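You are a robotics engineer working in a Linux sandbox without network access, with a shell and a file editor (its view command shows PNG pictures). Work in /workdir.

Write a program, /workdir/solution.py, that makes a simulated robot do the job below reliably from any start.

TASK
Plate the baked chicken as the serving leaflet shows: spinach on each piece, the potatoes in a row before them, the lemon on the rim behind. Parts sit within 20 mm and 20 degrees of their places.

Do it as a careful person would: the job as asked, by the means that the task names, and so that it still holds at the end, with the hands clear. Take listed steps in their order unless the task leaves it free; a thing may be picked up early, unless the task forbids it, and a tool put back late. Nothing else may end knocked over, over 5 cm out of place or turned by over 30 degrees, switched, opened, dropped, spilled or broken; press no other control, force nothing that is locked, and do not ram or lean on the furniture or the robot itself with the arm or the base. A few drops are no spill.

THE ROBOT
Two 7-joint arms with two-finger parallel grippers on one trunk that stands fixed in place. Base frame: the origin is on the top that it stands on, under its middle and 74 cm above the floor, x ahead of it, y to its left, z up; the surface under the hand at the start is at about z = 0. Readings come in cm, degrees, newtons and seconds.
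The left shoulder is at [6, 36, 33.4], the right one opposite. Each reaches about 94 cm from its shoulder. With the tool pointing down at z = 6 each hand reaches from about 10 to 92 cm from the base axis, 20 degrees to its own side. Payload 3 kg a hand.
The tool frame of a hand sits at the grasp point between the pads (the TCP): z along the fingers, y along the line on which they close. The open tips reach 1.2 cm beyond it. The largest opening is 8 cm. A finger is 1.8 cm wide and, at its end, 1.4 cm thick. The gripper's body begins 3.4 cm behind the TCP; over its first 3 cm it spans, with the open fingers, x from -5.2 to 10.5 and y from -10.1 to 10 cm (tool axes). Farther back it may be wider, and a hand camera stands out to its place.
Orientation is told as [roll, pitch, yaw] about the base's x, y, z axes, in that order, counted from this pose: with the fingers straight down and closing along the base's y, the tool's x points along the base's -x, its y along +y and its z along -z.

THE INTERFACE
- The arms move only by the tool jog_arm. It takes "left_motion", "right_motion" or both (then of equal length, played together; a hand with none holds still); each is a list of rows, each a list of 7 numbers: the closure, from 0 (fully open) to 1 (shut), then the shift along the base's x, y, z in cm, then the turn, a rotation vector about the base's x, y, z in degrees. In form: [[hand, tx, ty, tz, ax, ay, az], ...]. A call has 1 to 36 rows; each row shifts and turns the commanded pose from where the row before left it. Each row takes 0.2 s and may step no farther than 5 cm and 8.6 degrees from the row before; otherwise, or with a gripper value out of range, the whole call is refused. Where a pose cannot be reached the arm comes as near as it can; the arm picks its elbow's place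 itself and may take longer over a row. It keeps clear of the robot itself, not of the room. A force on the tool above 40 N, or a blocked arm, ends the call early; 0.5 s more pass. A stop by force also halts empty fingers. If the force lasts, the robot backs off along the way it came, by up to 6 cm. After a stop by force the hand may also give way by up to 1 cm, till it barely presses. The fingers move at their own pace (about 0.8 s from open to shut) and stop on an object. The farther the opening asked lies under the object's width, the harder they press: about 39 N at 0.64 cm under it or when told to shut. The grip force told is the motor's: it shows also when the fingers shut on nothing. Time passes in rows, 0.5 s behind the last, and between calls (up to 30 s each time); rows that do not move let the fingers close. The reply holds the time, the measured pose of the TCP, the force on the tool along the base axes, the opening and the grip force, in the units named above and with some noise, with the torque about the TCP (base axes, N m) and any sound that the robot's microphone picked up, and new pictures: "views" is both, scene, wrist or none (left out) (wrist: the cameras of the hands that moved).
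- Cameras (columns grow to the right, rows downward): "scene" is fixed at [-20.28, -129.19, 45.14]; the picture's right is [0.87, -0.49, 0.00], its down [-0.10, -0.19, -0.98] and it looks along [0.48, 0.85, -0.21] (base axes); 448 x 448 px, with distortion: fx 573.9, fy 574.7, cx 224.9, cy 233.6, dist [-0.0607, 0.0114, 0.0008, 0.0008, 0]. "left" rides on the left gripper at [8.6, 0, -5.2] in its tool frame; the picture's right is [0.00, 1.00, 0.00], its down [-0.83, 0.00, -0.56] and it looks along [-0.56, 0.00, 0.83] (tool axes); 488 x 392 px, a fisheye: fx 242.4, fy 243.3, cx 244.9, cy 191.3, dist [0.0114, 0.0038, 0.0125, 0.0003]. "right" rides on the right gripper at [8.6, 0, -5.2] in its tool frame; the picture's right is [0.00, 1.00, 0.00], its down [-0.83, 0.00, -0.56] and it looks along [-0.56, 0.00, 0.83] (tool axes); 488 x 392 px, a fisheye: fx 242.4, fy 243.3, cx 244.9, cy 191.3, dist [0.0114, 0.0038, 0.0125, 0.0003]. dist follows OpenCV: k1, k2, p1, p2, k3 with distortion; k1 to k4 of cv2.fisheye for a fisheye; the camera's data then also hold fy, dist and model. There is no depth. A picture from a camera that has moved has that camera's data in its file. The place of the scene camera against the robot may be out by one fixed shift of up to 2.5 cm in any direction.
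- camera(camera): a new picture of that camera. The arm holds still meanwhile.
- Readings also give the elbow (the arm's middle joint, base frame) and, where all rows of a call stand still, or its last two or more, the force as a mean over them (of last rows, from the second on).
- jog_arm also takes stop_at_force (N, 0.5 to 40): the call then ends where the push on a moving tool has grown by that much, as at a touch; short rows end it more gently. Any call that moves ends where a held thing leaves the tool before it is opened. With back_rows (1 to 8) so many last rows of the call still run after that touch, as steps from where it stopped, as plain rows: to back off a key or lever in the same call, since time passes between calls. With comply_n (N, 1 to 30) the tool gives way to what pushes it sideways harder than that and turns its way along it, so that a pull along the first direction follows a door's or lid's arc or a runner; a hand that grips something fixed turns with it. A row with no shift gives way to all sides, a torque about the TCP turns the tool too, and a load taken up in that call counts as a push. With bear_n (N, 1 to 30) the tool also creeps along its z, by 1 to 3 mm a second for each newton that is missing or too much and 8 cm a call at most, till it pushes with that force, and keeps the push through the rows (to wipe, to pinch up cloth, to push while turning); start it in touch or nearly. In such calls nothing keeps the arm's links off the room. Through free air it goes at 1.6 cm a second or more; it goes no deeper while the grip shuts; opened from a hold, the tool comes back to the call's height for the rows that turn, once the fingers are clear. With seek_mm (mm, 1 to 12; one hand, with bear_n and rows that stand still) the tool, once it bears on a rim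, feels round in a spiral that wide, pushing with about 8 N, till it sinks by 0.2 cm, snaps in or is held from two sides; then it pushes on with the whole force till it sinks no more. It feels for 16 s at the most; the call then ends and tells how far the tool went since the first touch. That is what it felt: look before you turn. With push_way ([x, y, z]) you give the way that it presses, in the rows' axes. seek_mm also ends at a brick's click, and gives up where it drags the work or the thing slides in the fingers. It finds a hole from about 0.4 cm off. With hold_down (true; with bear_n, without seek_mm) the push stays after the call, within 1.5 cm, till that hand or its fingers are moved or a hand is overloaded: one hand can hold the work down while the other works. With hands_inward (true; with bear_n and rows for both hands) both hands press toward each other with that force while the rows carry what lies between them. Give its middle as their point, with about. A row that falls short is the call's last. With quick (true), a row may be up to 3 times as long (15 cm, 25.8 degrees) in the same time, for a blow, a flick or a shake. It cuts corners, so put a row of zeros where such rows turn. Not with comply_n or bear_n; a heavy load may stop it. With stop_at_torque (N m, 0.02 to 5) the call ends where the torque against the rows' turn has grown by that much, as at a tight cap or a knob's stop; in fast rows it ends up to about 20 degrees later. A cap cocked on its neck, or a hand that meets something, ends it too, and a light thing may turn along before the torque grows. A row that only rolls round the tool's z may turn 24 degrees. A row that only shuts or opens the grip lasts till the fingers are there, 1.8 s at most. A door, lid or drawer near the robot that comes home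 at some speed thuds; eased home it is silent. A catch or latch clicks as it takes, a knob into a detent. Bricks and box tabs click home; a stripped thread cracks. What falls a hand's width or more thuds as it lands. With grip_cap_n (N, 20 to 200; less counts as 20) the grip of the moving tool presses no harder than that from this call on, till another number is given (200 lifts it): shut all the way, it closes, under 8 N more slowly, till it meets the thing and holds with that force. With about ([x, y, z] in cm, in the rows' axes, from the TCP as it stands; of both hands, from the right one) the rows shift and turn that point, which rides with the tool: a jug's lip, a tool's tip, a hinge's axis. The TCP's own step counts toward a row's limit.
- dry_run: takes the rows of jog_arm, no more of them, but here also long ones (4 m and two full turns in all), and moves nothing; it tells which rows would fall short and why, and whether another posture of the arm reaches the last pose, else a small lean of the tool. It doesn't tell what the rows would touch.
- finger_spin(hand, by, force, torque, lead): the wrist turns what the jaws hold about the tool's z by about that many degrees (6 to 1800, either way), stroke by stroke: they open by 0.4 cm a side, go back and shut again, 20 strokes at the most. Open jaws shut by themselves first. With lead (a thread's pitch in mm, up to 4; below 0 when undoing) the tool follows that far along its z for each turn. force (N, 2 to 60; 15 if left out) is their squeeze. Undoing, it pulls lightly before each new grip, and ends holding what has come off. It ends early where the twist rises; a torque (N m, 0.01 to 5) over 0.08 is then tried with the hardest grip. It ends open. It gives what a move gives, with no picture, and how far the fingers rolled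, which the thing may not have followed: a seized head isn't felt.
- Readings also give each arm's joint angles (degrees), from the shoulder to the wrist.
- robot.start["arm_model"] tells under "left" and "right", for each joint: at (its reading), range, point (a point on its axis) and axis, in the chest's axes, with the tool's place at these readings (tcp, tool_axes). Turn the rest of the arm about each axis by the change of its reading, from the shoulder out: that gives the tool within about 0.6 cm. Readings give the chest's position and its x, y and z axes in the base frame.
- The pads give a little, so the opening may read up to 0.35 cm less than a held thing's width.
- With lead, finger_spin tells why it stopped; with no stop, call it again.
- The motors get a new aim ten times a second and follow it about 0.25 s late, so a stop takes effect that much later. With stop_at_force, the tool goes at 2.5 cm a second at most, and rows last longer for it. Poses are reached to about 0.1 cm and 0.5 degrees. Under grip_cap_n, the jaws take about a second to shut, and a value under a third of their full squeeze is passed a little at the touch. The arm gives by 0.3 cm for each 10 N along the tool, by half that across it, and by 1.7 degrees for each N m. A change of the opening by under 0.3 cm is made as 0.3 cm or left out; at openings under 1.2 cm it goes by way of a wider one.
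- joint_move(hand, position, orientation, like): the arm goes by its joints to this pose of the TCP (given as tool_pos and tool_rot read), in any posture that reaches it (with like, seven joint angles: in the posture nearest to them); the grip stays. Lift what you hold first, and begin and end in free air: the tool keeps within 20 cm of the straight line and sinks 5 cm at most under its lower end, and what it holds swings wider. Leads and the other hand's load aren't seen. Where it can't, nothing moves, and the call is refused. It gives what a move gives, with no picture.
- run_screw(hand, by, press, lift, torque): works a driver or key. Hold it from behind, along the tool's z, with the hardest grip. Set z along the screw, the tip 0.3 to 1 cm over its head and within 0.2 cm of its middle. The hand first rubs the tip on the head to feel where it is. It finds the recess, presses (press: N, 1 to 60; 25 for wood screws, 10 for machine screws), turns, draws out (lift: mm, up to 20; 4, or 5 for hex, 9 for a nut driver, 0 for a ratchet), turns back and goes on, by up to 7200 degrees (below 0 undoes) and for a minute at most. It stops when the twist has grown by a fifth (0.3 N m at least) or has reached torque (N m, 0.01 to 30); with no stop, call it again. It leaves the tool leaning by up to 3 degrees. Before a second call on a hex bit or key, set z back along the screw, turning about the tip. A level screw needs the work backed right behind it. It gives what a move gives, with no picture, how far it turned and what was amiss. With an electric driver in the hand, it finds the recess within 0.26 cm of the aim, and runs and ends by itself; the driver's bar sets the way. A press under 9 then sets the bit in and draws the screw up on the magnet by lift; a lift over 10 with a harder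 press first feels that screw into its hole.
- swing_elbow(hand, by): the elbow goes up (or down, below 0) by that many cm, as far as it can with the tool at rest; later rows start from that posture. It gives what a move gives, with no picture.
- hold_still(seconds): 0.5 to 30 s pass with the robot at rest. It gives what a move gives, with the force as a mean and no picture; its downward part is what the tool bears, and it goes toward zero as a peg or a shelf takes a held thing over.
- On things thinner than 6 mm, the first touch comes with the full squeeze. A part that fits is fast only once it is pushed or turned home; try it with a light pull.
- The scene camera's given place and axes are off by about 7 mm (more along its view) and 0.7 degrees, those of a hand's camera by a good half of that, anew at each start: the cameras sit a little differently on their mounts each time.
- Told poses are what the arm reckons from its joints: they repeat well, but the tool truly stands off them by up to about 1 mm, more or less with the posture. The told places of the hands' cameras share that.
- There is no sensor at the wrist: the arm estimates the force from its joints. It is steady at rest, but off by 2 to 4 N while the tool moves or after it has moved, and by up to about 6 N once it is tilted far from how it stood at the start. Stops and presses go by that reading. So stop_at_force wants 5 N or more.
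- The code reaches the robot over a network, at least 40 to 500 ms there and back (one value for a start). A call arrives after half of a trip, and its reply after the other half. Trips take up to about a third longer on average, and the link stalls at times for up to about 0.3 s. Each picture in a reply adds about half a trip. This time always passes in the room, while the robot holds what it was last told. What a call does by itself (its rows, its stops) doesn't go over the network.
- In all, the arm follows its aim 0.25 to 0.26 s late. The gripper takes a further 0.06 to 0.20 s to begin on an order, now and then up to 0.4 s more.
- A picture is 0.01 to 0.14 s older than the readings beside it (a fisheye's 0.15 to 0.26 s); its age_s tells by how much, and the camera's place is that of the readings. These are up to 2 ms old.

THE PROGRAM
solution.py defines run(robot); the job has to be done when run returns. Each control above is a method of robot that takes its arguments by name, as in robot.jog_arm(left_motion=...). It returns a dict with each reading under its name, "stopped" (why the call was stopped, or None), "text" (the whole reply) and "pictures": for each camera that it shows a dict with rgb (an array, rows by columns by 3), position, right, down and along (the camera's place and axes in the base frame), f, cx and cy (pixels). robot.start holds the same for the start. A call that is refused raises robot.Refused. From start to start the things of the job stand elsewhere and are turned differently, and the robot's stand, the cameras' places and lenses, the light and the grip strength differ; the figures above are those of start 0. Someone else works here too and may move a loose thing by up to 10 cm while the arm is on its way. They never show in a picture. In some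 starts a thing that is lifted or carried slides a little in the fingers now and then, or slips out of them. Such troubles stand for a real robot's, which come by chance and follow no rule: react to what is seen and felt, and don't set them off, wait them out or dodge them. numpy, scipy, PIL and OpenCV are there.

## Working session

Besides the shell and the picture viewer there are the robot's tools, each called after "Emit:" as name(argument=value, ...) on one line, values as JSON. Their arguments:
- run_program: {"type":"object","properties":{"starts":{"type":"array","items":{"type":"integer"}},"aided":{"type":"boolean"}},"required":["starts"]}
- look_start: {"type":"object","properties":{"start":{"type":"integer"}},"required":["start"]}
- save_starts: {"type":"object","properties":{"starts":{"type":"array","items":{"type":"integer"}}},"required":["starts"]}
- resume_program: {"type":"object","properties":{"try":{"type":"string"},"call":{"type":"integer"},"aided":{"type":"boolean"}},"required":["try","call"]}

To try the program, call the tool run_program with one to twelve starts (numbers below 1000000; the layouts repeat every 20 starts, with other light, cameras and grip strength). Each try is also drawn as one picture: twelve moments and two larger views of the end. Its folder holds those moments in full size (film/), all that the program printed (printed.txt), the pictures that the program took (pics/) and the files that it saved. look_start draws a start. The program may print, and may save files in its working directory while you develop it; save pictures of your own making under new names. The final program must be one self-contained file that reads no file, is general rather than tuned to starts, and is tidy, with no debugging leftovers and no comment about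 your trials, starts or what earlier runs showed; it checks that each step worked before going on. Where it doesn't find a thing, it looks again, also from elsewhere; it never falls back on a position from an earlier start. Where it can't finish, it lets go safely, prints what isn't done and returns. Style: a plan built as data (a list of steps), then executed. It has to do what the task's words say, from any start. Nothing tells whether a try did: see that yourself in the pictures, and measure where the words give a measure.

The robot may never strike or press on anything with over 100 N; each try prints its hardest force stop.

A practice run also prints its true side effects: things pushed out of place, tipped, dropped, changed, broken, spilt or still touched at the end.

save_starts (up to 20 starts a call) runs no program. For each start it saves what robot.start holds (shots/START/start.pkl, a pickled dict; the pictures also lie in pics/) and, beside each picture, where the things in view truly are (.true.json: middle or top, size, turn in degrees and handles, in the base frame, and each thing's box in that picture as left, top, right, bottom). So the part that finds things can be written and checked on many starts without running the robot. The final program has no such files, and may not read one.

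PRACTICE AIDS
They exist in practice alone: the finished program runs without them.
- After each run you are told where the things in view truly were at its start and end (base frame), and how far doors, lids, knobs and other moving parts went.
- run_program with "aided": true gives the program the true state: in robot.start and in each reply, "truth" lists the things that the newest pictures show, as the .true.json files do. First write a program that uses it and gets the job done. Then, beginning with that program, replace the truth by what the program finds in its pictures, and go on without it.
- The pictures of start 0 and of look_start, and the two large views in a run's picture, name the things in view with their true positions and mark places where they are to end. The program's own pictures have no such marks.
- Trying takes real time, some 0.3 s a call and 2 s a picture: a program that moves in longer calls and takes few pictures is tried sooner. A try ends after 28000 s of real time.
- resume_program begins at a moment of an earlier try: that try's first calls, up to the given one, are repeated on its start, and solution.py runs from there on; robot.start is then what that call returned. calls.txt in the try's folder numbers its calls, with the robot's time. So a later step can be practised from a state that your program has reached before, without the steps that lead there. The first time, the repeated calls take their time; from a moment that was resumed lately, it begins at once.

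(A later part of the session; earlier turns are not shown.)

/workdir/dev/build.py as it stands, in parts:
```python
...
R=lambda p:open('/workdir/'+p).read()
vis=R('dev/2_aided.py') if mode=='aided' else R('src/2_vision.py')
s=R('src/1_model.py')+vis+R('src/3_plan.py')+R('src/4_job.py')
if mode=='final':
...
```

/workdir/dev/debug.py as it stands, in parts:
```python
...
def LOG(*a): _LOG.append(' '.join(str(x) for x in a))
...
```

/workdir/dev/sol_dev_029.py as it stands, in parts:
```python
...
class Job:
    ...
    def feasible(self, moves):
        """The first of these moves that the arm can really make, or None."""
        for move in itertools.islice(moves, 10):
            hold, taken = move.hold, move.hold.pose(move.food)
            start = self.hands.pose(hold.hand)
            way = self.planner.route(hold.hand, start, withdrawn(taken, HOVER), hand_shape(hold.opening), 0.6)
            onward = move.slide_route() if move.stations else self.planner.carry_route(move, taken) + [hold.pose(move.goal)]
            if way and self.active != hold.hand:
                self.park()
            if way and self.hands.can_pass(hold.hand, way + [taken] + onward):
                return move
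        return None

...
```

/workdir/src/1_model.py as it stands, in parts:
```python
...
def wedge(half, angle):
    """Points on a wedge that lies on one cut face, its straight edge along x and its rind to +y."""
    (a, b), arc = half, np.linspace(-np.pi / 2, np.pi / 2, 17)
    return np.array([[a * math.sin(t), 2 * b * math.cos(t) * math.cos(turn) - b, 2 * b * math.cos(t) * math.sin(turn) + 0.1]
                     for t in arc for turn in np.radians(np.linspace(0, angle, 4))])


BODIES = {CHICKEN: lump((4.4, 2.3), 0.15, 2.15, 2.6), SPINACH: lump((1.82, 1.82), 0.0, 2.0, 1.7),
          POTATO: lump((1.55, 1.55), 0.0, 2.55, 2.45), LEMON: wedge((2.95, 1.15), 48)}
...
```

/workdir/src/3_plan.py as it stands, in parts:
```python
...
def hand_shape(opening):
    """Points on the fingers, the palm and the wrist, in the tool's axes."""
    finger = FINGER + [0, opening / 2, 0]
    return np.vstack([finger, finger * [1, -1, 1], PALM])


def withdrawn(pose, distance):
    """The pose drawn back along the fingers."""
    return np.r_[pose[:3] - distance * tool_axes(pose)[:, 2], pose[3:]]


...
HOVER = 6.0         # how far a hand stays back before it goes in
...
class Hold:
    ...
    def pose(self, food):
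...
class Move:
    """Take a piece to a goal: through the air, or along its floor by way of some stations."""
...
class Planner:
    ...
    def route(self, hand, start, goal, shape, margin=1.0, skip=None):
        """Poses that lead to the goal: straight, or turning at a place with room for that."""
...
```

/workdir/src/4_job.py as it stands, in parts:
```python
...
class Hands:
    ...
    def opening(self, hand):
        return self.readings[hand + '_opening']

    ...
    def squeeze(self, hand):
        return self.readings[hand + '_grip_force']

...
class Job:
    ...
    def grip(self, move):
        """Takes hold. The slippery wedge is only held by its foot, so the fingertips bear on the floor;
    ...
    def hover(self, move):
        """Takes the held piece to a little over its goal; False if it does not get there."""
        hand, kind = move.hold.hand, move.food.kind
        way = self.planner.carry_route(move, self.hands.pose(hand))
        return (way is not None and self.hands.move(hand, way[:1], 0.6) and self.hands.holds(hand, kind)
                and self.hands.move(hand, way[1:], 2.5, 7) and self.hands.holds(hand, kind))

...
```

```bash
cd /workdir && cat src/3_plan.py
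```

```text
# ------------------------------------------------------------------ the hands' shape and reach

SHOULDERS = {'left': np.array([6.0, 36.0, 33.4]), 'right': np.array([6.0, -36.0, 33.4])}
SIDES = {'left': 1, 'right': -1}
OTHER = {'left': 'right', 'right': 'left'}
WIDE_OPEN, FINGERTIP = 8.0, 1.2
CAMERA = np.array([8.6, 0.0, -5.2])
FINGER = np.array([[x, share * thickness, z]
                   for z, thickness in ((FINGERTIP, 1.4), (0.3, 1.45), (-0.6, 1.5), (-1.4, 2.0), (-2.2, 2.6))
                   for x in (-0.9, 0, 0.9) for share in (0, 0.5, 1)])
KNUCKLE = np.array([*itertools.product((-1.2, 1.2), (0, 3.2), (-3.4,))])
PALM = np.array([*itertools.product((-2.2, 0, 2.2), np.linspace(-10.1, 10.1, 25), (-3.4,)),
                 *itertools.product((-2.8, 2.8), (-10.1, 10.1), (-6.5, -10)),
                 *itertools.product((-5.3, -3.7), (-1.7, 0, 1.7), (-4.2, -8)),
                 *itertools.product((7.5, 9, 10.6), (-1.3, 0, 1.3), (-4.6, -7)),
                 *itertools.product((-7, 7), (-7, 7), (-24,))])


def tool_axes(pose):
    return Rotation.from_euler('xyz', pose[3:], degrees=True).as_matrix() * [-1, 1, -1]


def placed(points, pose):
    return points @ tool_axes(pose).T + pose[:3]


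def hand_shape(opening):
    """Points on the fingers, the palm and the wrist, in the tool's axes."""
    finger = FINGER + [0, opening / 2, 0]
    return np.vstack([finger, finger * [1, -1, 1], PALM])


def withdrawn(pose, distance):
    """The pose drawn back along the fingers."""
    return np.r_[pose[:3] - distance * tool_axes(pose)[:, 2], pose[3:]]


def raised_to(pose, z):
    return withdrawn(pose, (z - pose[2]) / -tool_axes(pose)[2, 2])


def wrist_middle(hand, pose):
    """The yaw at which the last joint is in the middle of its range."""
    x, y, _ = withdrawn(pose, 20.7)[:3] - SHOULDERS[hand]
    return math.degrees(math.atan2(y, x)) - 45 * SIDES[hand]


def unwound(hand, pose):
    """The pose with its yaw counted as the last joint turns."""
    middle = wrist_middle(hand, pose)
    return np.r_[pose[:5], middle + wrapped(pose[5] - middle)]


def in_reach(hand, pose):
    """Whether the arm gets there with its elbow up and away from the other arm."""
    axis = tool_axes(pose)[:, 2]
    to_shoulder = SHOULDERS[hand] - (pose[:3] - 20.7 * axis)
    along = to_shoulder @ axis
    span = math.hypot(along, length(to_shoulder - along * axis) - 8.8)
    return (21.4 < span < 70 and abs(pose[5] - wrist_middle(hand, pose)) < 152
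            and length(pose[:2] - SHOULDERS[OTHER[hand]][:2]) > 27)


def hands_near(xy):
    return sorted(SHOULDERS, key=lambda hand: length(xy - SHOULDERS[hand][:2]))


def between(poses, step, turn):
    """The poses after the first, with more in between so that no step is longer than given."""
    filled = []
    for a, b in zip(poses, poses[1:]):
        count = max(1, math.ceil(length(b[:3] - a[:3]) / step), math.ceil(np.abs(b[3:] - a[3:]).sum() / turn))
        filled += [a + (b - a) * k / count for k in range(1, count + 1)]
    return filled


# ------------------------------------------------------------------ planning moves

HOVER = 6.0         # how far a hand stays back before it goes in
RELEASE_GAP = 0.35  # how far each finger stands off a piece that it has let go
SPARES = (0.7, 0.45, 0.25)  # how far each finger may stand off a piece on the way in
LEAST_ROOM, FAIR_ROOM, AMPLE_ROOM = 0.18, 0.35, 0.6
PITCHES = (0, 10, 20, 28, 36, -10, -20)
TIPS = (56, -56)  # enough for a potato on its side to fall flat
NUDGES = ((0, 0.5), (0, -0.5), (-0.5, 0), (0.5, 0), (-0.4, 0.4), (-0.4, -0.4))  # for a place that is tight


@dataclass(frozen=True)
class Hold:
    """How a hand meets a piece: 'pinch' grips it, 'cage' pushes it about between loose
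    fingers, 'press' drags it under the shut fingertips."""
    hand: str
    way: str
    turn: float
    pitch: float
    shift: float
    height: float
    opening: float = 0.0

    def pose(self, food):
        yaw = food.yaw + self.turn
        xy = food.xy + turned([self.shift, 0], yaw)
        if self.way == 'cage':
            xy = xy + turned([0, 0.25], food.yaw)
        roll = food.slope * math.cos(math.radians(self.turn)) if food.kind is LEMON else 0.0
        xy = xy + turned([0, -self.height * math.sin(math.radians(roll))], yaw)
        return unwound(self.hand, np.r_[xy, food.z + self.height, roll, self.pitch + food.tilt, yaw])

    def width(self, kind):
        """The width of a piece between the pads; a potato is wider across its corners."""
        return kind.grip_width + 0.2 * (kind is POTATO) * math.sin(math.radians(2 * self.turn)) ** 2

    def release(self, kind):
        return 0.0 if self.way == 'press' else 2 * (kind.half[1] + RELEASE_GAP)


@dataclass(frozen=True)
class Move:
    """Take a piece to a goal: through the air, or along its floor by way of some stations."""
    food: Food
    goal: Food
    hold: Hold
    stations: tuple = ()

    def load(self):
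        """Points on the piece in the hand, in the tool's axes."""
        taken = self.hold.pose(self.food)
        return (food_shape(self.food) - taken[:3]) @ tool_axes(taken)

    def repeats(self, other):
        """Whether it goes about the same piece, still in the same place, in much the same way."""
        apart = self.food.yaw + self.hold.turn - other.food.yaw - other.hold.turn
        return (self.hold.way == other.hold.way and bool(self.stations) == bool(other.stations)
                and length(self.food.xy - other.food.xy) < 0.7
                and (self.hold.way != 'pinch' or abs(wrapped(apart, 180)) < 30))

    def slide_route(self):
        start = self.hold.pose(self.food)
        return [np.r_[self.hold.pose(station)[:2], start[2:5], start[5] + station.yaw - self.food.yaw]
                for station in (self.food, *self.stations, self.goal)]


class Planner:
    """Chooses holds and routes that keep the hand clear of everything in the scene."""

    def __init__(self, scene):
        self.scene = scene

    def free(self, hand, pose, shape, margin, skip=None):
        points = placed(shape, pose)
        return (in_reach(hand, pose) and self.scene.headroom(points) > margin
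                and self.scene.room(points, skip) > margin)

    def route(self, hand, start, goal, shape, margin=1.0, skip=None):
        """Poses that lead to the goal: straight, or turning at a place with room for that."""
        z = max(start[2], goal[2])
        ways = [[goal]]
        for rise, (x, y) in itertools.product((0, 6), ((35, 18), (36, 36), (28, 0))):
            hub = [x, y * SIDES[hand], z + rise]
            ways.append([np.r_[hub, start[3:]], np.r_[hub, goal[3:]], goal])
        for way in ways:
            if all(self.free(hand, pose, shape, margin, skip) for pose in between([start] + way, 1.5, 12)):
                return way
        return None

    def carry_route(self, move, start):
        """The lowest way for a held piece from the start pose to a little over its goal."""
        end = move.hold.pose(move.goal)
        taken = move.hold.pose(move.food)
        shape = np.vstack([hand_shape(move.food.kind.grip_width), move.load()])
        for z in max(start[2], end[2] + 1.5, taken[2] + 1.5) + np.arange(0, 7.5, 0.75):
            up = raised_to(start, z)
            way = self.route(move.hold.hand, up, raised_to(end, z), shape, 0.7, move.food)
            if way:
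                return [up] + way
        return None

    def room_to_enter(self, hold, food, opening, skip):
        """The least room that the hand has on its way in to a piece; below zero if it can't."""
        pose = hold.pose(food)
        if not (in_reach(hold.hand, pose) and in_reach(hold.hand, withdrawn(pose, HOVER))):
            return -1.0
        shape = hand_shape(opening)
        points = np.vstack([placed(shape, withdrawn(pose, back)) for back in (0, 1.2, 3)])
        on_floor = food.kind is LEMON and hold.way == 'pinch'
        if self.scene.headroom(points) < (-0.15 if on_floor else 0.1):
            return -1.0
        return self.scene.room(points, skip)

    def holds(self, hand, food, way, pitch, askew=False):
        """The holds at this pitch with room for the fingers, as (cost, room, hold), the best first."""
        kind, found = food.kind, []
        if way == 'press' and any(other.rides_on(food) for other in self.scene.foods):
            return []
        turns = range(0, 360, 30 if way == 'press' else 15 if askew and kind is POTATO else min(kind.repeat, 180))
        heights = {'pinch': kind.grip_heights, 'cage': (2.1, 2.35), 'press': (kind.height + FINGERTIP,)}[way]
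        for turn, shift, height in itertools.product(turns, kind.grip_shifts, heights):
            hold = Hold(hand, way, turn, pitch, shift, height)
            best = LEAST_ROOM
            for spare in SPARES:
                if spare <= best:
                    break
                opening = 0.0 if way == 'press' else 2 * (kind.half[1] + spare)
                room = min(self.room_to_enter(hold, food, opening, food), spare)
                if room > best:
                    best, hold = room, replace(hold, opening=opening)
                if room < -0.5:
                    break
            if best > LEAST_ROOM:
                cost = (4 * (SPARES[0] - best) + 1.5 * abs(shift) + 0.3 * heights.index(height)
                        + 0.003 * abs(hold.pose(food)[5]) + 10 * (hold.width(kind) - kind.grip_width))
                found.append((cost, best, hold))
        return sorted(found, key=lambda item: item[0])

    def landings(self, food, holds, places):
        """Moves with these holds to these places that leave room to let go, the best first."""
        options = []
        for place in places:
            if self.scene.room(food_shape(place, 0.2), food) < -0.1:
                continue
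            for (cost, _, hold), turn, drop in itertools.product(holds, range(0, 360, max(food.kind.repeat, 45)), (0, 0.3)):
                goal = replace(place, yaw=place.yaw + turn, z=place.z + drop)
                room = self.room_to_enter(hold, goal, hold.release(food.kind), food)
                swing = abs(hold.pose(goal)[5] - hold.pose(food)[5])
                if room > 0.0:
                    options.append((cost + 3 * max(SPARES[0] - room, 0) + 0.004 * swing + drop, Move(food, goal, hold)))
        return [move for _, move in sorted(options, key=lambda item: item[0])]

    def carries(self, hand, food, place, least_room, askew=False):
        """Moves that take a piece through the air to a place, the best first."""
        if min(self.scene.room(food_shape(food, lift), food) for lift in (1, 2, 3)) < -0.35:
            return
        nudged = [self.scene.resting(food.kind, place.xy + turned(nudge, self.scene.plate.yaw), place.yaw)
                  for nudge in NUDGES if food.kind is not SPINACH]
        for pitch in (0,) if food.kind is LEMON else PITCHES:
            holds = [item for item in self.holds(hand, food, 'pinch', pitch, askew)[:12] if item[1] > least_room]
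            for move in (self.landings(food, holds, [place]) or self.landings(food, holds, nudged))[:3]:
                if self.carry_route(move, move.hold.pose(food)):
                    yield move

    def sliding_holds(self, hand, food, ways):
        return [hold for way in ways for pitch in PITCHES for _, _, hold in self.holds(hand, food, way, pitch)[:4]]

    def slides(self, hand, food, place, ways, least_room):
        """Moves that slide a piece along its floor to where it can be carried from."""
        holds = self.sliding_holds(hand, food, ways)
        for distance in (2.0, 3.0, 4.5, 6.5, 9.0, 12.0) if holds else ():
            for *stations, goal in self.tracks(food, distance, 'cage' in ways):
                move = next(filter(self.hand_follows, (Move(food, goal, hold, tuple(stations)) for hold in holds)), None)
                if move and self.can_carry_from(move, place, least_room):
                    yield move

    def drags(self, hand, food, place, farthest):
        """Moves that drag a piece on the plate straight to its place. A long drag may turn the plate."""
        if (self.scene.on_plate(food) and length(place.xy - food.xy) < farthest
                and not self.scene.under(food) and not self.scene.under(place)):
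            turn = np.clip(wrapped(place.yaw - food.yaw, food.kind.repeat), -60, 60)
            holds = self.sliding_holds(hand, food, ('press',))
            for share in (1.0, 0.0):
                goal = replace(place, yaw=food.yaw + share * turn)
                if (share or length(goal.xy - food.xy) > 1.0) and self.piece_passes([food, goal]):
                    yield from itertools.islice(filter(self.hand_follows, (Move(food, goal, hold, (food,)) for hold in holds)), 2)

    def tracks(self, food, distance, caged):
        """Free tracks of this length, the best first. A caged wedge goes only sideways, but it
        can be turned before and after."""
        found = []
        for first, way, last in (itertools.product((0, 40, -40), (90, -90, 70, -70, 110, -110), (0, 40, -40, 80, -80))
                                 if caged else itertools.product((0,), range(0, 360, 30), (0,))):
            start = replace(food, yaw=food.yaw + first)
            moved = self.scene.resting(food.kind, start.world(turned([distance, 0], way)), start.yaw)
            goal = replace(moved, yaw=moved.yaw + last)
            room = self.scene.room(food_shape(goal), food)
            stays_on_plate = max(length(piece.xy - self.scene.plate.xy) for piece in (food, goal)) < PLATE_RADIUS - 2
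            if (room > 0.8 and abs(goal.z - food.z) < (1.4 if stays_on_plate else 0.2)
                    and self.piece_passes([food, start, moved, goal])):
                found.append(((2 * abs(first) + abs(last)) / 40 - room + abs(goal.z - food.z), [start, moved, goal]))
        return [track for _, track in sorted(found, key=lambda item: item[0])]

    def piece_passes(self, track):
        """Whether a piece gets along a track without coming any tighter against something."""
        food = track[0]
        tight = min(self.scene.room(food_shape(food), food), 0.15) - 0.15
        return all(self.scene.room(food_shape(replace(a, xy=a.xy + t * (b.xy - a.xy), yaw=a.yaw + t * (b.yaw - a.yaw))),
                                   food) > tight for a, b in zip(track, track[1:]) for t in (0.2, 0.4, 0.6, 0.8, 1))

    def hand_follows(self, move):
        if move.hold.way != 'press' and abs(move.goal.z - move.food.z) > 0.2:
            return False
        shape = hand_shape(move.hold.release(move.food.kind))
        return all(self.free(move.hold.hand, pose, shape, 0.08, move.food)
                   for pose in between(move.slide_route(), 1.0, 15))

    def can_carry_from(self, slide, place, least_room):
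        """Whether the piece, once slid, can be carried to its place with room to spare."""
        foods = self.scene.foods
        self.scene.exchange(slide.food, slide.goal)
        carry = next(self.carries(slide.hold.hand, slide.goal, place, least_room), None)
        self.scene.foods = foods
        return carry is not None

    def moves(self, pieces, place):
        """All ways of getting one of these pieces to a place, or ready to go there, the best first."""
        pieces = sorted(pieces, key=lambda food: length(food.xy - SHOULDERS[hands_near(food.xy)[0]][:2]))
        usual = ('cage',) if place.kind is LEMON else ('pinch', 'press')
        for rank in (0, 1):
            jobs = [(hands_near(food.xy)[rank], food, place) for food in pieces]
            for askew, job in itertools.product((False, True) if place.kind is POTATO else (False,), jobs):
                yield from self.carries(*job, FAIR_ROOM, askew)
            for job in jobs:
                yield from self.drags(*job, 3.5)
            for job in reversed(jobs):
                yield from self.slides(*job, usual, AMPLE_ROOM)
            for job in jobs:
                yield from self.carries(*job, LEAST_ROOM, askew=True)
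            for job in reversed(jobs):
                yield from self.slides(*job, ('press',), FAIR_ROOM)
            for job in jobs:
                yield from self.drags(*job, PLATE_RADIUS)

    def clearances(self, pieces, place):
        """Moves that take a neighbour of these pieces, or of their place, out of the way."""
        def nearness(other):
            return min(other.outside(other.kind, food_shape(food)).min() for food in (*pieces, place))

        neighbours = [other for other in self.scene.foods if other not in pieces and not place.rides_on(other)]
        for other in sorted(neighbours, key=nearness):
            if nearness(other) < 2.0:
                yield from self.removals(other)

    def removals(self, food):
        """Moves that take a piece to an open place."""
        for spot in self.open_spots(food)[:3]:
            yield from itertools.islice(self.moves([food], spot), 2)

    def tippings(self, food):
        """Moves that take a potato to an open place and tip it over there."""
        hand = hands_near(food.xy)[0]
        for spot, pitch in itertools.product(self.open_spots(food)[:3], PITCHES):
            places = [replace(spot, tilt=tilt) for tilt in TIPS]
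            for move in self.landings(food, self.holds(hand, food, 'pinch', pitch), places):
                if self.carry_route(move, move.hold.pose(food)):
                    yield move

    def open_spots(self, food):
        """Places on the floor of the pan or the tray with room all round for a piece, the nearest first."""
        spots = [self.scene.resting(food.kind, spot.world([x, y]), food.yaw)
                 for spot in self.scene.vessels.values() for x in (-5, 0, 5) for y in (-3, 0, 3)]
        return sorted((spot for spot in spots if self.scene.room(food_shape(spot), food) > 2.2),
                      key=lambda spot: length(spot.xy - food.xy))

    def viewpoints(self, hand, xy, height, yaw):
        """Poses with the camera over a point, or as near to that as there is room for."""
        for back, rise, pitch in itertools.product((0, 2, 4, 7, 10), (0, 5), (20, 30)):
            pose = np.array([0.0, 0.0, 0.0, 0.0, pitch, yaw])
            pose[:3] = np.r_[xy, height + rise] - [back, 0, 0] - tool_axes(pose) @ CAMERA
            pose = unwound(hand, pose)
            if self.free(hand, pose, hand_shape(WIDE_OPEN), 1.5):
                yield pose
```

```bash
cd /workdir && cat src/4_job.py
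```

```text
# ------------------------------------------------------------------ moving the hands

TOUCH = 7.0        # the push in newtons that ends a careful move
GRIP_CAP = 20.0    # the lowest there is; under it the fingers also close more slowly
PINCH_DEPTH = 0.4  # how far under a piece's width the fingers are sent
EASY_POSTURE = [0, 0, 0, 120, 0, 60, 0]  # elbow up, and no joint near its end


class Hands:
    """Moves the hands through poses and works the fingers."""

    def __init__(self, robot):
        self.robot = robot
        self.readings = robot.start
        self.asked = dict.fromkeys(SHOULDERS, WIDE_OPEN)

    def pose(self, hand):
        return unwound(hand, np.r_[self.readings[hand + '_tool_pos'], self.readings[hand + '_tool_rot']])

    def opening(self, hand):
        return self.readings[hand + '_opening']

    def twist(self, hand):
        """How far the upper arm has wound away from the easy posture."""
        return abs(self.readings[hand + '_joint angles'][2])

    def squeeze(self, hand):
        return self.readings[hand + '_grip_force']

    def row(self, hand, shift=(0, 0, 0), turn=(0, 0, 0)):
        return [float(value) for value in (np.clip(1 - self.asked[hand] / WIDE_OPEN, 0, 1), *shift, *turn)]

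    def rows(self, hand, poses, step, turn):
        path = [self.pose(hand)]
        path += between(path + list(poses), step, turn)
        turns = Rotation.from_euler('xyz', [pose[3:] for pose in path], degrees=True)
        return [self.row(hand, (b - a)[:3], (turns[k + 1] * turns[k].inv()).as_rotvec(degrees=True))
                for k, (a, b) in enumerate(zip(path, path[1:]))]

    def jog(self, hand, rows, **options):
        """Plays rows; False if the robot stopped them early."""
        for first in range(0, len(rows), 36):
            self.readings = self.robot.jog_arm(**{hand + '_motion': rows[first:first + 36]}, **options)
            if self.readings['stopped']:
                LOG('stop', self.readings['stopped'][:70], self.pose(hand).round(1))  #D
                return False
        return True

    def move(self, hand, poses, step=4.0, turn=8.0, **options):
        """Goes through the poses; False if the hand did not get to the last."""
        if not self.jog(hand, self.rows(hand, poses, step, turn) + [self.row(hand)], **options):
            return False
        miss = self.pose(hand) - poses[-1]
        if not (length(miss[:3]) < 0.8 and length(miss[3:]) < 4): LOG('miss', miss.round(1))  #D
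        return length(miss[:3]) < 0.8 and length(miss[3:]) < 4

    def untwist(self, hand, pose):
        """Takes up the easy posture at a pose in free air."""
        try:
            self.readings = self.robot.joint_move(hand=hand, position=pose[:3].tolist(), orientation=pose[3:].tolist(),
                                                  like=EASY_POSTURE)
        except self.robot.Refused as reason:
            print('The %s arm keeps its posture:' % hand, reason)

    def can_pass(self, hand, poses):
        rows = self.rows(hand, poses, 100, 60)
        if len(rows) > 36:
            return False
        try:
            reply = self.robot.dry_run(**{hand + '_motion': rows})
        except self.robot.Refused:
            return False
        if 'every row is in reach' not in reply['text']: LOG('dry', reply['text'][:150])  #D
        return 'every row is in reach' in reply['text']

    def set_opening(self, hand, opening, rows=3, **options):
        self.asked[hand] = opening
        self.jog(hand, [self.row(hand)] * rows, **options)

    def holds(self, hand, kind):
        return self.squeeze(hand) > 1.0 and abs(self.opening(hand) - kind.grip_width) < 1.2

    def pinch(self, hand, width, **options):
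        """Closes lightly on a piece, from just outside it so that the pads meet it softly."""
        for opening in (width + 0.25, width - PINCH_DEPTH):
            self.set_opening(hand, opening, **options)
        LOG('pinch %.2f %.2f/%.1f' % (self.asked[hand], self.opening(hand), self.squeeze(hand)))  #D


# ------------------------------------------------------------------ doing the job

HIGH_VIEW, WIDE_VIEW, CLOSE_VIEW = 35.0, 30.0, 22.0  # heights of the camera
OTHER_ANGLES = ((0, 0), (-3, 4), (3, -4), (-4, -3), (2, 5))
CALIBRATION_VIEWS = (((0, 0), 30, 0), ((2, 4), 27, 80), ((3, 0), 19, 160), ((0, 0), 17, 70), ((-3, -4), 20, 0))
SEARCH = ((32, 0), (34, 28), (34, -28), (34, 14), (34, -14), (36, 46), (36, -46), (20, 14), (20, -14),
          (44, 14), (44, -14), (44, 36), (44, -36), (22, 46), (22, -46))
BESIDE_PAN = ((-8, 15), (8, 15), (18, 0), (8, -15), (-8, -15), (-18, 0))
WELL_PLACED, PLACED = (1.3, 16), (1.8, 18)  # in cm and degrees
ATTEMPTS = 8  # for one step in one round
ROUNDS = 3


class CannotGoOn(Exception):
    pass


class Job:
    """Works through the plan, looking before and after every move."""

    def __init__(self, robot):
        self.robot = robot
        self.hands = Hands(robot)
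        self.scene = Scene()
        self.planner = Planner(self.scene)
        self.cameras = dict.fromkeys(SHOULDERS, Camera())
        self.active = None    # the hand that is over the table
        self.in_hand = None   # the move whose piece is in that hand
        self.laid = set()     # the steps whose pieces have been put down
        self.hidden = None    # the last piece that did not show from close by
        self.tried = []       # the moves of this round

    # -- getting about

    @staticmethod
    def rest_pose(hand):
        return np.array([36.0, 50 * SIDES[hand], 50, 0, 0, 0])

    def begin(self):
        """Takes both hands up over the leaflet and out to the sides."""
        for hand in SHOULDERS:
            pose = self.hands.pose(hand)
            way = [np.r_[pose[:2], max(pose[2], 38), pose[3:]], self.rest_pose(hand)]
            self.hands.move(hand, way, grip_cap_n=GRIP_CAP)

    def travel(self, hand, goal):
        """Takes an empty hand to a pose, after the other has made way."""
        if self.active not in (None, hand):
            self.park()
        start = self.hands.pose(hand)
        way = self.planner.route(hand, start, goal, hand_shape(max(self.hands.asked[hand], self.hands.opening(hand))), 0.6)
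        if way is None:
            LOG('noroute', start.round(0), goal.round(0))  #D
            return False
        self.active = hand
        return self.hands.move(hand, way)

    def park(self):
        if self.active is not None:
            hand = self.active
            if not self.travel(hand, self.rest_pose(hand)):
                pose = self.hands.pose(hand)
                self.hands.move(hand, [raised_to(pose, max(pose[2], 14)), self.rest_pose(hand)])
            if self.hands.twist(hand) > 25 and length(self.hands.pose(hand)[:3] - self.rest_pose(hand)[:3]) < 5:
                LOG('untwist', self.hands.readings[hand + '_joint angles'])  #D
                self.hands.untwist(hand, self.rest_pose(hand))
            self.active = None

    # -- looking

    def picture(self, hand):
        reply = self.robot.camera(camera=hand)
        KEEP(self, hand, reply)  #D
        pose, opening = self.hands.pose(hand), self.hands.opening(hand)
        finger = np.vstack([FINGER, KNUCKLE]) + [0, opening / 2, 0]
        hidden = [finger, finger * [1, -1, 1]] + ([self.in_hand.load()] if self.in_hand else [])
        return Picture(reply['pictures'][hand], self.cameras[hand], [placed(points, pose) for points in hidden])

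    def picture_over(self, hand, xy, height, yaw=0.0):
        """A picture from above a point, or None if the hand can't get there."""
        self.hands.asked[hand] = WIDE_OPEN
        if self.hands.twist(hand) > 75:
            self.park()
        for pose in itertools.islice(self.planner.viewpoints(hand, np.asarray(xy, float), height, yaw), 4):
            if self.travel(hand, pose):
                self.hands.jog(hand, [self.hands.row(hand)] * 2)
                return self.picture(hand)
        return None

    def look(self, xy, height, hints=()):
        """Brings the scene up to date round a point."""
        hand = self.active if self.active and xy[1] * SIDES[self.active] > -14 else hands_near(xy)[0]
        picture = self.picture_over(hand, xy, height)
        if picture is not None:
            observe_dishes(self.scene, picture)
            observe_food(self.scene, picture, hints)
            SEEN(self)  #D

    def find_plate(self):
        """Finds the plate roughly, from a height at which the hand clears everything."""
        for xy in SEARCH:
            hand = hands_near(np.subtract(xy, (0, 1)))[0]
            picture = self.picture_over(hand, xy, HIGH_VIEW)
            plate = picture and found_dish(picture, PLATE, 0.25)
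            if plate:
                self.scene.dishes[PLATE] = plate
                self.cameras[hand] = replace(self.cameras[hand], gains=tuple(white_gains([picture], plate.xy)))
                return hand
        raise CannotGoOn('the plate was not found')

    def find_leaflet(self, hand):
        """Finds the leaflet that leans behind the plate; gives the picture that showed it."""
        for shift in OTHER_ANGLES:
            picture = self.picture_over(hand, self.scene.plate.xy + shift + [12, 0], HIGH_VIEW - 2)
            self.scene.leaflet = picture and found_dish(picture, LEAFLET)
            if self.scene.leaflet:
                return picture
        raise CannotGoOn('the leaflet was not found')

    def calibrate(self, hand):
        """Finds how the camera sits on a hand, from the plate's rim seen from several sides;
        begins again if the plate did not stay in one place."""
        for _ in range(ROUNDS):
            side, xy = -SIDES[hand], self.scene.plate.xy
            pictures = [self.picture_over(hand, xy + [x, y * side], height, yaw * side)
                        for (x, y), height, yaw in CALIBRATION_VIEWS]
            pictures = [picture for picture in pictures if picture]
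            if len(pictures) > 1:
                camera, xy = calibrated(pictures, xy)
                LOG('cal', np.round(camera.mount, 2), FEAT['cost'])  #D
                pictures = [picture.through(camera) for picture in pictures]
                if all(dish_in_place(picture, PLATE, Spot(xy, 0.0)) for picture in pictures):
                    self.cameras[hand] = camera
                    self.scene.dishes[PLATE] = Spot(xy, plate_heading(pictures[0], xy))
                    return
            self.find_plate()
        raise CannotGoOn('the plate could not be measured')

    def find_dishes(self):
        """Looks over the table until the plate, the pan and the tray are all known."""
        for xy in (*SEARCH[1:], SEARCH[0]):
            if self.scene.missing():
                self.look(xy, HIGH_VIEW - 2)
        if self.scene.missing():
            raise CannotGoOn('the %s was not found' % self.scene.missing()[0].name)

    def survey(self):
        hand = self.find_plate()
        picture = self.find_leaflet(hand)
        self.calibrate(hand)
        self.scene.leaflet = found_dish(picture.through(self.cameras[hand]), LEAFLET) or self.scene.leaflet
        self.calibrate(OTHER[hand])
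        self.find_dishes()

    def inspect_plate(self, xy):
        """Looks at the plate, from other angles too while a piece that was put down does not show."""
        for shift in OTHER_ANGLES[:3]:
            unseen = [step for step in self.laid if not self.scene.served(step, *PLACED)]
            self.look((self.scene.plate.xy + xy) / 2 + shift, CLOSE_VIEW + 3, [self.scene.aim(step) for step in unseen])
            self.find_dishes()
            if all(sum(food.kind is kind and self.scene.on_plate(food) for food in self.scene.foods)
                   >= sum(step.kind is kind for step in self.laid) for kind in KINDS):
                break
        self.laid = {step for step in self.laid if self.scene.served(step, *PLACED)}

    def loose(self, step):
        """The pieces that a step may use: strays on the plate first, else all that aren't served."""
        served = [self.scene.served(other, *PLACED) for other in PLAN if other is not step]
        pieces = [food for food in self.scene.foods if food.kind is step.kind and food not in served]
        return [food for food in pieces if self.scene.on_plate(food)] or pieces

    def search(self, step):
        """Looks all over the table until a piece for the step turns up."""
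        dishes = self.scene.dishes
        for xy in (*(spot.xy for spot in dishes.values()), *dishes[PAN].world(BESIDE_PAN), *SEARCH[3:]):
            if self.loose(step):
                break
            self.look(xy, WIDE_VIEW - 3)
            self.find_dishes()
        return self.loose(step)

    # -- handling

    def can_make(self, move):
        hold, taken = move.hold, move.hold.pose(move.food)
        if self.active != hold.hand:
            self.park()
        way = self.planner.route(hold.hand, self.hands.pose(hold.hand), withdrawn(taken, HOVER), hand_shape(hold.opening), 0.6)
        onward = move.slide_route() if move.stations else self.planner.carry_route(move, taken) + [hold.pose(move.goal)]
        return bool(way) and self.hands.can_pass(hold.hand, way + [taken] + onward)

    def feasible(self, moves, tries=3):
        """The first of these moves that has not yet failed so many tries and that the arm can really make,
        if need be from its rest; or None."""
        fresh = (move for move in moves if sum(map(move.repeats, self.tried)) < tries)
        for move in itertools.islice(fresh, 30):
            if self.can_make(move):
                return move
            if self.active:
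                self.park()
                if self.can_make(move):
                    return move
        return None

    def close_look(self, hand, food):
        """A piece as it shows from the hand that is about to take it, or None. One that did not show
        from there, but has since been found in the same place, is only hidden behind a wall."""
        seen = confirmed(self.scene, self.picture(hand), food)
        if seen is None and self.hidden is not None and length(self.hidden.xy - food.xy) < 0.6:
            seen = food
        self.hidden = None if seen else food
        return seen

    def reach_for(self, move):
        """Brings the fingers round the piece. Gives the move as last seen, or None."""
        hand = move.hold.hand
        self.hands.asked[hand] = move.hold.opening
        if not self.travel(hand, withdrawn(move.hold.pose(move.food), HOVER)):
            return None
        self.hands.jog(hand, [self.hands.row(hand)] * 2)
        seen = self.close_look(hand, move.food)
        if seen is None:
            LOG('gone')  #D
            return None
        LOG('seen', (seen.xy - move.food.xy).round(2), seen.yaw - move.food.yaw)  #D
        self.scene.exchange(move.food, seen)
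        move = replace(move, food=seen)
        taken = move.hold.pose(seen)
        by_touch = move.hold.way == 'pinch' and seen.kind is LEMON
        if not (self.hands.move(hand, [withdrawn(taken, HOVER - 1.5)], 1.5)
                and self.hands.move(hand, [withdrawn(taken, 0.8)], 0.45, stop_at_force=TOUCH)
                and self.hands.move(hand, [withdrawn(taken, -0.25 * by_touch)], 0.15, stop_at_force=TOUCH)):
            if self.hands.pose(hand)[2] > taken[2] + (1.2 if move.hold.way == 'press' else 0.6):
                return None
        return move

    def grip(self, move):
        """Takes hold. The slippery wedge is only held by its foot, so the fingertips bear on the floor;
        closing farther would only drive a finger up its face."""
        hand, kind = move.hold.hand, move.food.kind
        if kind is LEMON:
            self.hands.set_opening(hand, move.hold.opening, bear_n=5)
            self.hands.pinch(hand, kind.grip_width, bear_n=5)
        else:
            self.hands.pinch(hand, move.hold.width(kind))
            if self.hands.squeeze(hand) < 3.0 and not move.goal.tilt:
                self.hands.set_opening(hand, 0.0, 6)
                LOG('pinch shut %.2f/%.1f' % (self.hands.opening(hand), self.hands.squeeze(hand)))  #D
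        return self.hands.holds(hand, kind)

    def slide(self, move):
        hand, way = move.hold.hand, move.slide_route()[1:]
        if move.hold.way == 'press':
            push = dict(bear_n=7 if move.food.kind is CHICKEN else 4, push_way=[0, 0, -1])
            self.hands.set_opening(hand, 0.0, **push)
            level = self.hands.pose(hand)[2] - move.food.z
            LOG('press z %.2f' % (level + move.food.z - way[0][2]), self.hands.readings[hand + '_contact_force'])  #D
            way = [np.r_[pose[:2], level + station.z, pose[3:]] for pose, station in zip(way, (*move.stations, move.goal))]
            self.hands.move(hand, way, 0.3, 4, **push)
        elif move.hold.way == 'cage':
            self.hands.set_opening(hand, 1.7 - 0.8 * (move.hold.height - 2.1))
            self.hands.move(hand, way, 0.6, 6, stop_at_force=2 * TOUCH)
        elif self.grip(move):
            self.hands.move(hand, [pose + [0, 0, 0.1, 0, 0, 0] for pose in way], 0.6, 6, stop_at_force=2 * TOUCH)

    def hover(self, move):
        """Takes the held piece to a little over its goal; False if it does not get there."""
        hand, kind = move.hold.hand, move.food.kind
        way = self.planner.carry_route(move, self.hands.pose(hand))
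        return (way is not None and self.hands.move(hand, way[:1], 0.6) and self.hands.holds(hand, kind)
                and self.hands.move(hand, way[1:], 2.5, 7) and self.hands.holds(hand, kind))

    def goal_as_seen(self, move):
        """The goal of a held piece after a last look at what it is to lie on; None if that has been moved."""
        picture, under = self.picture(move.hold.hand), self.scene.under(move.goal)
        if self.scene.on_plate(move.goal) and dish_in_place(picture, PLATE, self.scene.plate) is None:
            return None
        if under is None:
            return move.goal
        seen = confirmed(self.scene, picture, under)
        LOG('under', seen and (seen.xy - under.xy).round(2), '%.2f %.2f' % (ALL[-1][1].score, ALL[-1][1].shown))  #D
        return seen and replace(move.goal, xy=seen.xy)

    def set_down(self, end):
        """Lowers the held piece to a pose of the hand, or until it touches."""
        hand = self.in_hand.hold.hand
        if self.hands.move(hand, [withdrawn(end, 1.2)], 0.5, stop_at_force=TOUCH):
            self.hands.move(hand, [end + [0, 0, 0.08, 0, 0, 0]], 0.2, stop_at_force=TOUCH)
        LOG('put %.2f/%.1f' % (self.hands.opening(hand), self.hands.squeeze(hand)))  #D

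    def carry(self, move):
        """Takes a piece to its goal, or back if that has been moved. True if it was set down at the goal."""
        hand = move.hold.hand
        if not self.grip(move):
            return False
        self.in_hand = move
        if not self.hover(move):
            LOG('lost', self.hands.opening(hand), self.hands.squeeze(hand))  #D
            return False
        goal = self.goal_as_seen(move)
        if goal is None:
            LOG('back')  #D
        if goal is not None or self.hover(replace(move, goal=move.food)):
            self.set_down(move.hold.pose(goal or move.food))
            self.in_hand = None
        return goal is not None

    def let_go(self, hand, opening):
        """Sets down what is still held, opens the fingers a little and draws them back out."""
        move, pose = self.in_hand, self.hands.pose(hand)
        if move and self.hands.holds(hand, move.food.kind):
            self.set_down(np.r_[pose[:2], min(pose[2], self.scene.floor(pose) + move.hold.height), pose[3:]])
        self.in_hand = None
        if self.hands.asked[hand] < opening:
            self.hands.set_opening(hand, opening)
        pose = self.hands.pose(hand)
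        if pose[2] < 12:
            self.hands.move(hand, [raised_to(pose, pose[2] + 2.5)], 0.6)
            self.hands.move(hand, [raised_to(pose, max(pose[2] + 4, 9.5))], 2.5)

    def perform(self, planned, step):
        """Makes a move, then looks at what came of it. Gives the place where the hand left the piece."""
        LOG(step and step.name, planned.hold.hand, planned.hold.way, 'slide' * bool(planned.stations), planned.hold.pose(planned.food).round(1), planned.hold.pose(planned.goal).round(1), planned.hold.opening)  #D
        self.tried.append(planned)
        hand, move = planned.hold.hand, self.reach_for(planned)
        arrived = move is not None
        if arrived and move.stations:
            self.slide(move)
        elif arrived:
            arrived = self.carry(move)
        left_at = self.hands.pose(hand)[:2]
        fell = self.in_hand is not None and not self.hands.holds(hand, planned.food.kind)
        self.let_go(hand, planned.hold.release(planned.food.kind))
        self.scene.exchange((move or planned).food, None)
        if arrived and step and not move.stations:
            self.laid.add(step)
        else:
            self.look(left_at, WIDE_VIEW - 3, [move.goal] if arrived else [])
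            self.find_dishes()
        if move and self.scene.on_plate(move.goal) and not move.stations:
            self.inspect_plate(move.goal.xy)
        if fell and step and step.kind is POTATO:
            self.lay_flat(left_at)
        return left_at

    def stands_high(self, potato):
        """Feels for the top of a potato with the shut fingertips."""
        hand = hands_near(potato.xy)[0]
        holds = self.planner.sliding_holds(hand, potato, ('press',))
        move = self.feasible(Move(potato, potato, hold, (potato,)) for hold in holds)
        move = move and self.reach_for(move)
        high = move and self.hands.pose(hand)[2] > move.hold.pose(move.food)[2] + 0.35
        LOG('felt', move and self.hands.pose(hand)[2] - move.hold.pose(move.food)[2])  #D
        self.let_go(hand, 0.0)
        return high

    def lay_flat(self, xy):
        """Tips back a potato that has fallen near this point, if it has come to lie on its side.
        Only one of the two ways of gripping it then finds its full width, and that is the one to use."""
        for _ in range(ATTEMPTS):
            self.look(xy, CLOSE_VIEW)
            self.find_dishes()
            potato = self.scene.nearest(POTATO, xy)
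            if potato is None or not self.stands_high(potato):
                return
            potato = self.scene.nearest(POTATO, xy)
            move = self.feasible(self.planner.tippings(potato), 1) or self.feasible(self.planner.removals(potato))
            if move is None:
                return
            xy = self.perform(move, None)

    def serve(self, step):
        """Brings a piece to the place of a step and sees that it lies there."""
        stuck = 0
        for attempt in range(ATTEMPTS):
            tolerance = WELL_PLACED if attempt < 3 and not stuck else PLACED
            if self.scene.served(step, *tolerance) or not self.ready(step) or stuck > 2:
                return
            pieces = self.search(step)
            if not pieces:
                return
            middle = np.mean([food.xy for food in pieces if length(food.xy - pieces[0].xy) < 12], 0)
            self.look(middle + OTHER_ANGLES[stuck], CLOSE_VIEW)
            self.find_dishes()
            pieces, place = self.loose(step), self.scene.aim(step)
            if not pieces or self.scene.served(step, *tolerance):
                continue
            move = self.feasible(self.planner.moves(pieces, place))
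            if move:
                self.perform(move, step)
                continue
            LOG('noplan', step.name)  #D
            stuck += 1
            move = stuck > 1 and self.feasible(self.planner.clearances(pieces, place))
            if move:
                self.laid = {other for other in self.laid if self.scene.served(other, *PLACED) is not move.food}
                self.perform(move, None)
                stuck = 0

    def undone(self):
        return [step for step in PLAN if self.scene.plate is None or not self.scene.served(step, *PLACED)]

    def ready(self, step):
        return not any(other.name in step.needs for other in self.undone())

    def work(self):
        self.begin()
        self.survey()
        for _ in range(ROUNDS):
            self.tried = []
            for step in self.undone():
                self.serve(step)
            self.inspect_plate(self.scene.plate.xy + [5, 0])
            if not self.undone():
                break

    def finish(self):
        """Leaves nothing in the fingers and both hands clear of the table."""
        if self.active is not None:
            self.let_go(self.active, self.in_hand.hold.release(self.in_hand.food.kind) if self.in_hand else 0.0)
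            self.park()


def run(robot):
    job = Job(robot)
    GUARD(job)  #D
    try:
        job.work()
    except (CannotGoOn, robot.Refused) as reason:
        print('Stopped early:', reason)
    job.finish()
    undone = [step.name for step in job.undone()]
    print('Not done: ' + ', '.join(undone) if undone else 'The dish is plated.')
    FINISH(job)  #D
```

```bash
cd /workdir && cp -r src dev/src_before_final && python3 - <<'E'
p='src/4_job.py'; s=open(p).read()
s=s.replace("""        if goal is None:
            LOG('back')  #D
""","""        if goal is None: LOG('back')  #D
""")
open(p,'w').write(s)
p='src/2_vision.py'; s=open(p).read()
E
python3 dev/build.py final && awk 'length>120{print FILENAME":"FNR": "length": "$0}' solution.py; cat > dev/lint.py <<'E'
import ast,re,builtins,collections
s=open('/workdir/solution.py').read(); t=ast.parse(s)
names=collections.Counter(n.id for n in ast.walk(t) if isinstance(n,ast.Name) and isinstance(n.ctx,ast.Load))
attrs=collections.Counter(n.attr for n in ast.walk(t) if isinstance(n,ast.Attribute) and isinstance(n.ctx,ast.Load))
stored={n.id for n in ast.walk(t) if isinstance(n,ast.Name) and isinstance(n.ctx,ast.Store)}
defs={n.name for n in ast.walk(t) if isinstance(n,(ast.FunctionDef,ast.ClassDef))}
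args={a.arg for n in ast.walk(t) if isinstance(n,ast.arguments) for a in n.args+n.kwonlyargs+[x for x in (n.vararg,n.kwarg) if x]}
imps={(a.asname or a.name) for n in ast.walk(t) if isinstance(n,(ast.Import,ast.ImportFrom)) for a in n.names}
exc={n.name for n in ast.walk(t) if isinstance(n,ast.ExceptHandler)}
print('undefined',[n for n in names if n not in stored|defs|args|imps|exc and not hasattr(builtins,n)])
print('unused',[n for n in stored|defs|imps if not names[n] and not attrs[n]])
for f in ast.walk(t):
    if isinstance(f,ast.FunctionDef):
        used={n.id for n in ast.walk(f) if isinstance(n,ast.Name) and isinstance(n.ctx,ast.Load)}
        st={n.id for n in ast.walk(f) if isinstance(n,ast.Name) and isinstance(n.ctx,ast.Store)}|{a.arg for a in f.args.args}
        u=st-used-{'_','self'}
        if u: print('unused local',f.name,u)
print('blank runs',[s[:m.start()].count('\n') for m in re.finditer(r'\n{4,}',s)])
print('def spacing',[s[:m.start()].count('\n')+2 for m in re.finditer(r'[^\n]\n\n?(def|class) ',s) if not s[:m.start()+1].splitlines()[-1].startswith(('@','#'))])
print('trailing',[i+1 for i,l in enumerate(s.splitlines()) if l!=l.rstrip()])
E
python3 dev/lint.py
```

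```text
1505 lines
solution.py:159: 124:     return np.array([[a * math.sin(t), 2 * b * math.cos(t) * math.cos(turn) - b, 2 * b * math.cos(t) * math.sin(turn) + 0.1]
solution.py:500: 124:     ring = np.arange(8.6, 12.8, 0.1)[:, None, None] * np.stack([np.cos(np.radians(angles)), np.sin(np.radians(angles))], -1)
solution.py:865: 124:             for (cost, _, hold), turn, drop in itertools.product(holds, range(0, 360, max(food.kind.repeat, 45)), (0, 0.3)):
solution.py:893: 121:                 move = next(filter(self.hand_follows, (Move(food, goal, hold, tuple(stations)) for hold in holds)), None)
solution.py:906: 130:                     yield from itertools.islice(filter(self.hand_follows, (Move(food, goal, hold, (food,)) for hold in holds)), 2)
solution.py:1141: 123:         way = self.planner.route(hand, start, goal, hand_shape(max(self.hands.asked[hand], self.hands.opening(hand))), 0.6)
solution.py:1273: 127:         way = self.planner.route(hold.hand, self.hands.pose(hold.hand), withdrawn(taken, HOVER), hand_shape(hold.opening), 0.6)
solution.py:1339: 123:             way = [np.r_[pose[:2], level + station.z, pose[3:]] for pose, station in zip(way, (*move.stations, move.goal))]
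undefined []
unused ['__init__', '_', 'run']
unused local carry {'hand'}
blank runs []
def spacing []
trailing []
```

```bash
cd /workdir && python3 - <<'E'
def sub(p,a,b):
    s=open(p).read(); assert s.count(a)==1,(p,a,s.count(a)); open(p,'w').write(s.replace(a,b))
sub('src/1_model.py',"""    (a, b), arc = half, np.linspace(-np.pi / 2, np.pi / 2, 17)
    return np.array([[a * math.sin(t), 2 * b * math.cos(t) * math.cos(turn) - b, 2 * b * math.cos(t) * math.sin(turn) + 0.1]
                     for t in arc for turn in np.radians(np.linspace(0, angle, 4))])
""","""    a, b = half
    rind = [(a * math.sin(t), 2 * b * math.cos(t)) for t in np.linspace(-np.pi / 2, np.pi / 2, 17)]
    return np.array([[x, r * math.cos(turn) - b, r * math.sin(turn) + 0.1]
                     for x, r in rind for turn in np.radians(np.linspace(0, angle, 4))])
""")
sub('src/2_vision.py',"""    ring = np.arange(8.6, 12.8, 0.1)[:, None, None] * np.stack([np.cos(np.radians(angles)), np.sin(np.radians(angles))], -1)
""","""    outward = np.stack([np.cos(np.radians(angles)), np.sin(np.radians(angles))], -1)
    ring = np.arange(8.6, 12.8, 0.1)[:, None, None] * outward
""")
sub('src/3_plan.py',"""        options = []
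        for place in places:
""","""        options, turns = [], range(0, 360, max(food.kind.repeat, 45))
        for place in places:
""")
sub('src/3_plan.py',"itertools.product(holds, range(0, 360, max(food.kind.repeat, 45)), (0, 0.3))","itertools.product(holds, turns, (0, 0.3))")
sub('src/3_plan.py',"""                move = next(filter(self.hand_follows, (Move(food, goal, hold, tuple(stations)) for hold in holds)), None)
""","""                moves = (Move(food, goal, hold, tuple(stations)) for hold in holds)
                move = next(filter(self.hand_follows, moves), None)
""")
sub('src/3_plan.py',"""                    yield from itertools.islice(filter(self.hand_follows, (Move(food, goal, hold, (food,)) for hold in holds)), 2)
""","""                    moves = (Move(food, goal, hold, (food,)) for hold in holds)
                    yield from itertools.islice(filter(self.hand_follows, moves), 2)
""")
sub('src/4_job.py',"""        start = self.hands.pose(hand)
        way = self.planner.route(hand, start, goal, hand_shape(max(self.hands.asked[hand], self.hands.opening(hand))), 0.6)
""","""        start, shape = self.hands.pose(hand), hand_shape(max(self.hands.asked[hand], self.hands.opening(hand)))
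        way = self.planner.route(hand, start, goal, shape, 0.6)
""")
sub('src/4_job.py',"""        way = self.planner.route(hold.hand, self.hands.pose(hold.hand), withdrawn(taken, HOVER), hand_shape(hold.opening), 0.6)
""","""        start = self.hands.pose(hold.hand)
        way = self.planner.route(hold.hand, start, withdrawn(taken, HOVER), hand_shape(hold.opening), 0.6)
""")
sub('src/4_job.py',"""            way = [np.r_[pose[:2], level + station.z, pose[3:]] for pose, station in zip(way, (*move.stations, move.goal))]
""","""            stations = (*move.stations, move.goal)
            way = [np.r_[pose[:2], level + station.z, pose[3:]] for pose, station in zip(way, stations)]
""")
sub('src/4_job.py',"""        hand = move.hold.hand
        if not self.grip(move):
            return False
        self.in_hand = move
        if not self.hover(move):
            LOG('lost', self.hands.opening(hand), self.hands.squeeze(hand))  #D
""","""        if not self.grip(move):
            return False
        self.in_hand = move
        if not self.hover(move):
            LOG('lost', self.hands.opening(move.hold.hand), self.hands.squeeze(move.hold.hand))  #D
""")
E
python3 dev/build.py final && awk 'length>120{print FILENAME":"FNR": "length": "$0}' solution.py; python3 dev/lint.py; python3 - <<'E'
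import sys,numpy as np,math
sys.path.insert(0,'/workdir')
import solution as S
a,b=2.95,1.15
old=np.array([[a * math.sin(t), 2 * b * math.cos(t) * math.cos(turn) - b, 2 * b * math.cos(t) * math.sin(turn) + 0.1] for t in np.linspace(-np.pi / 2, np.pi / 2, 17) for turn in np.radians(np.linspace(0, 48, 4))])
print(np.abs(old-S.BODIES[S.LEMON]).max())
E
cp solution.py dev/final_v1.py
```

```text
1510 lines
undefined []
unused ['__init__', 'run', '_']
blank runs []
def spacing []
trailing []
0.0
```

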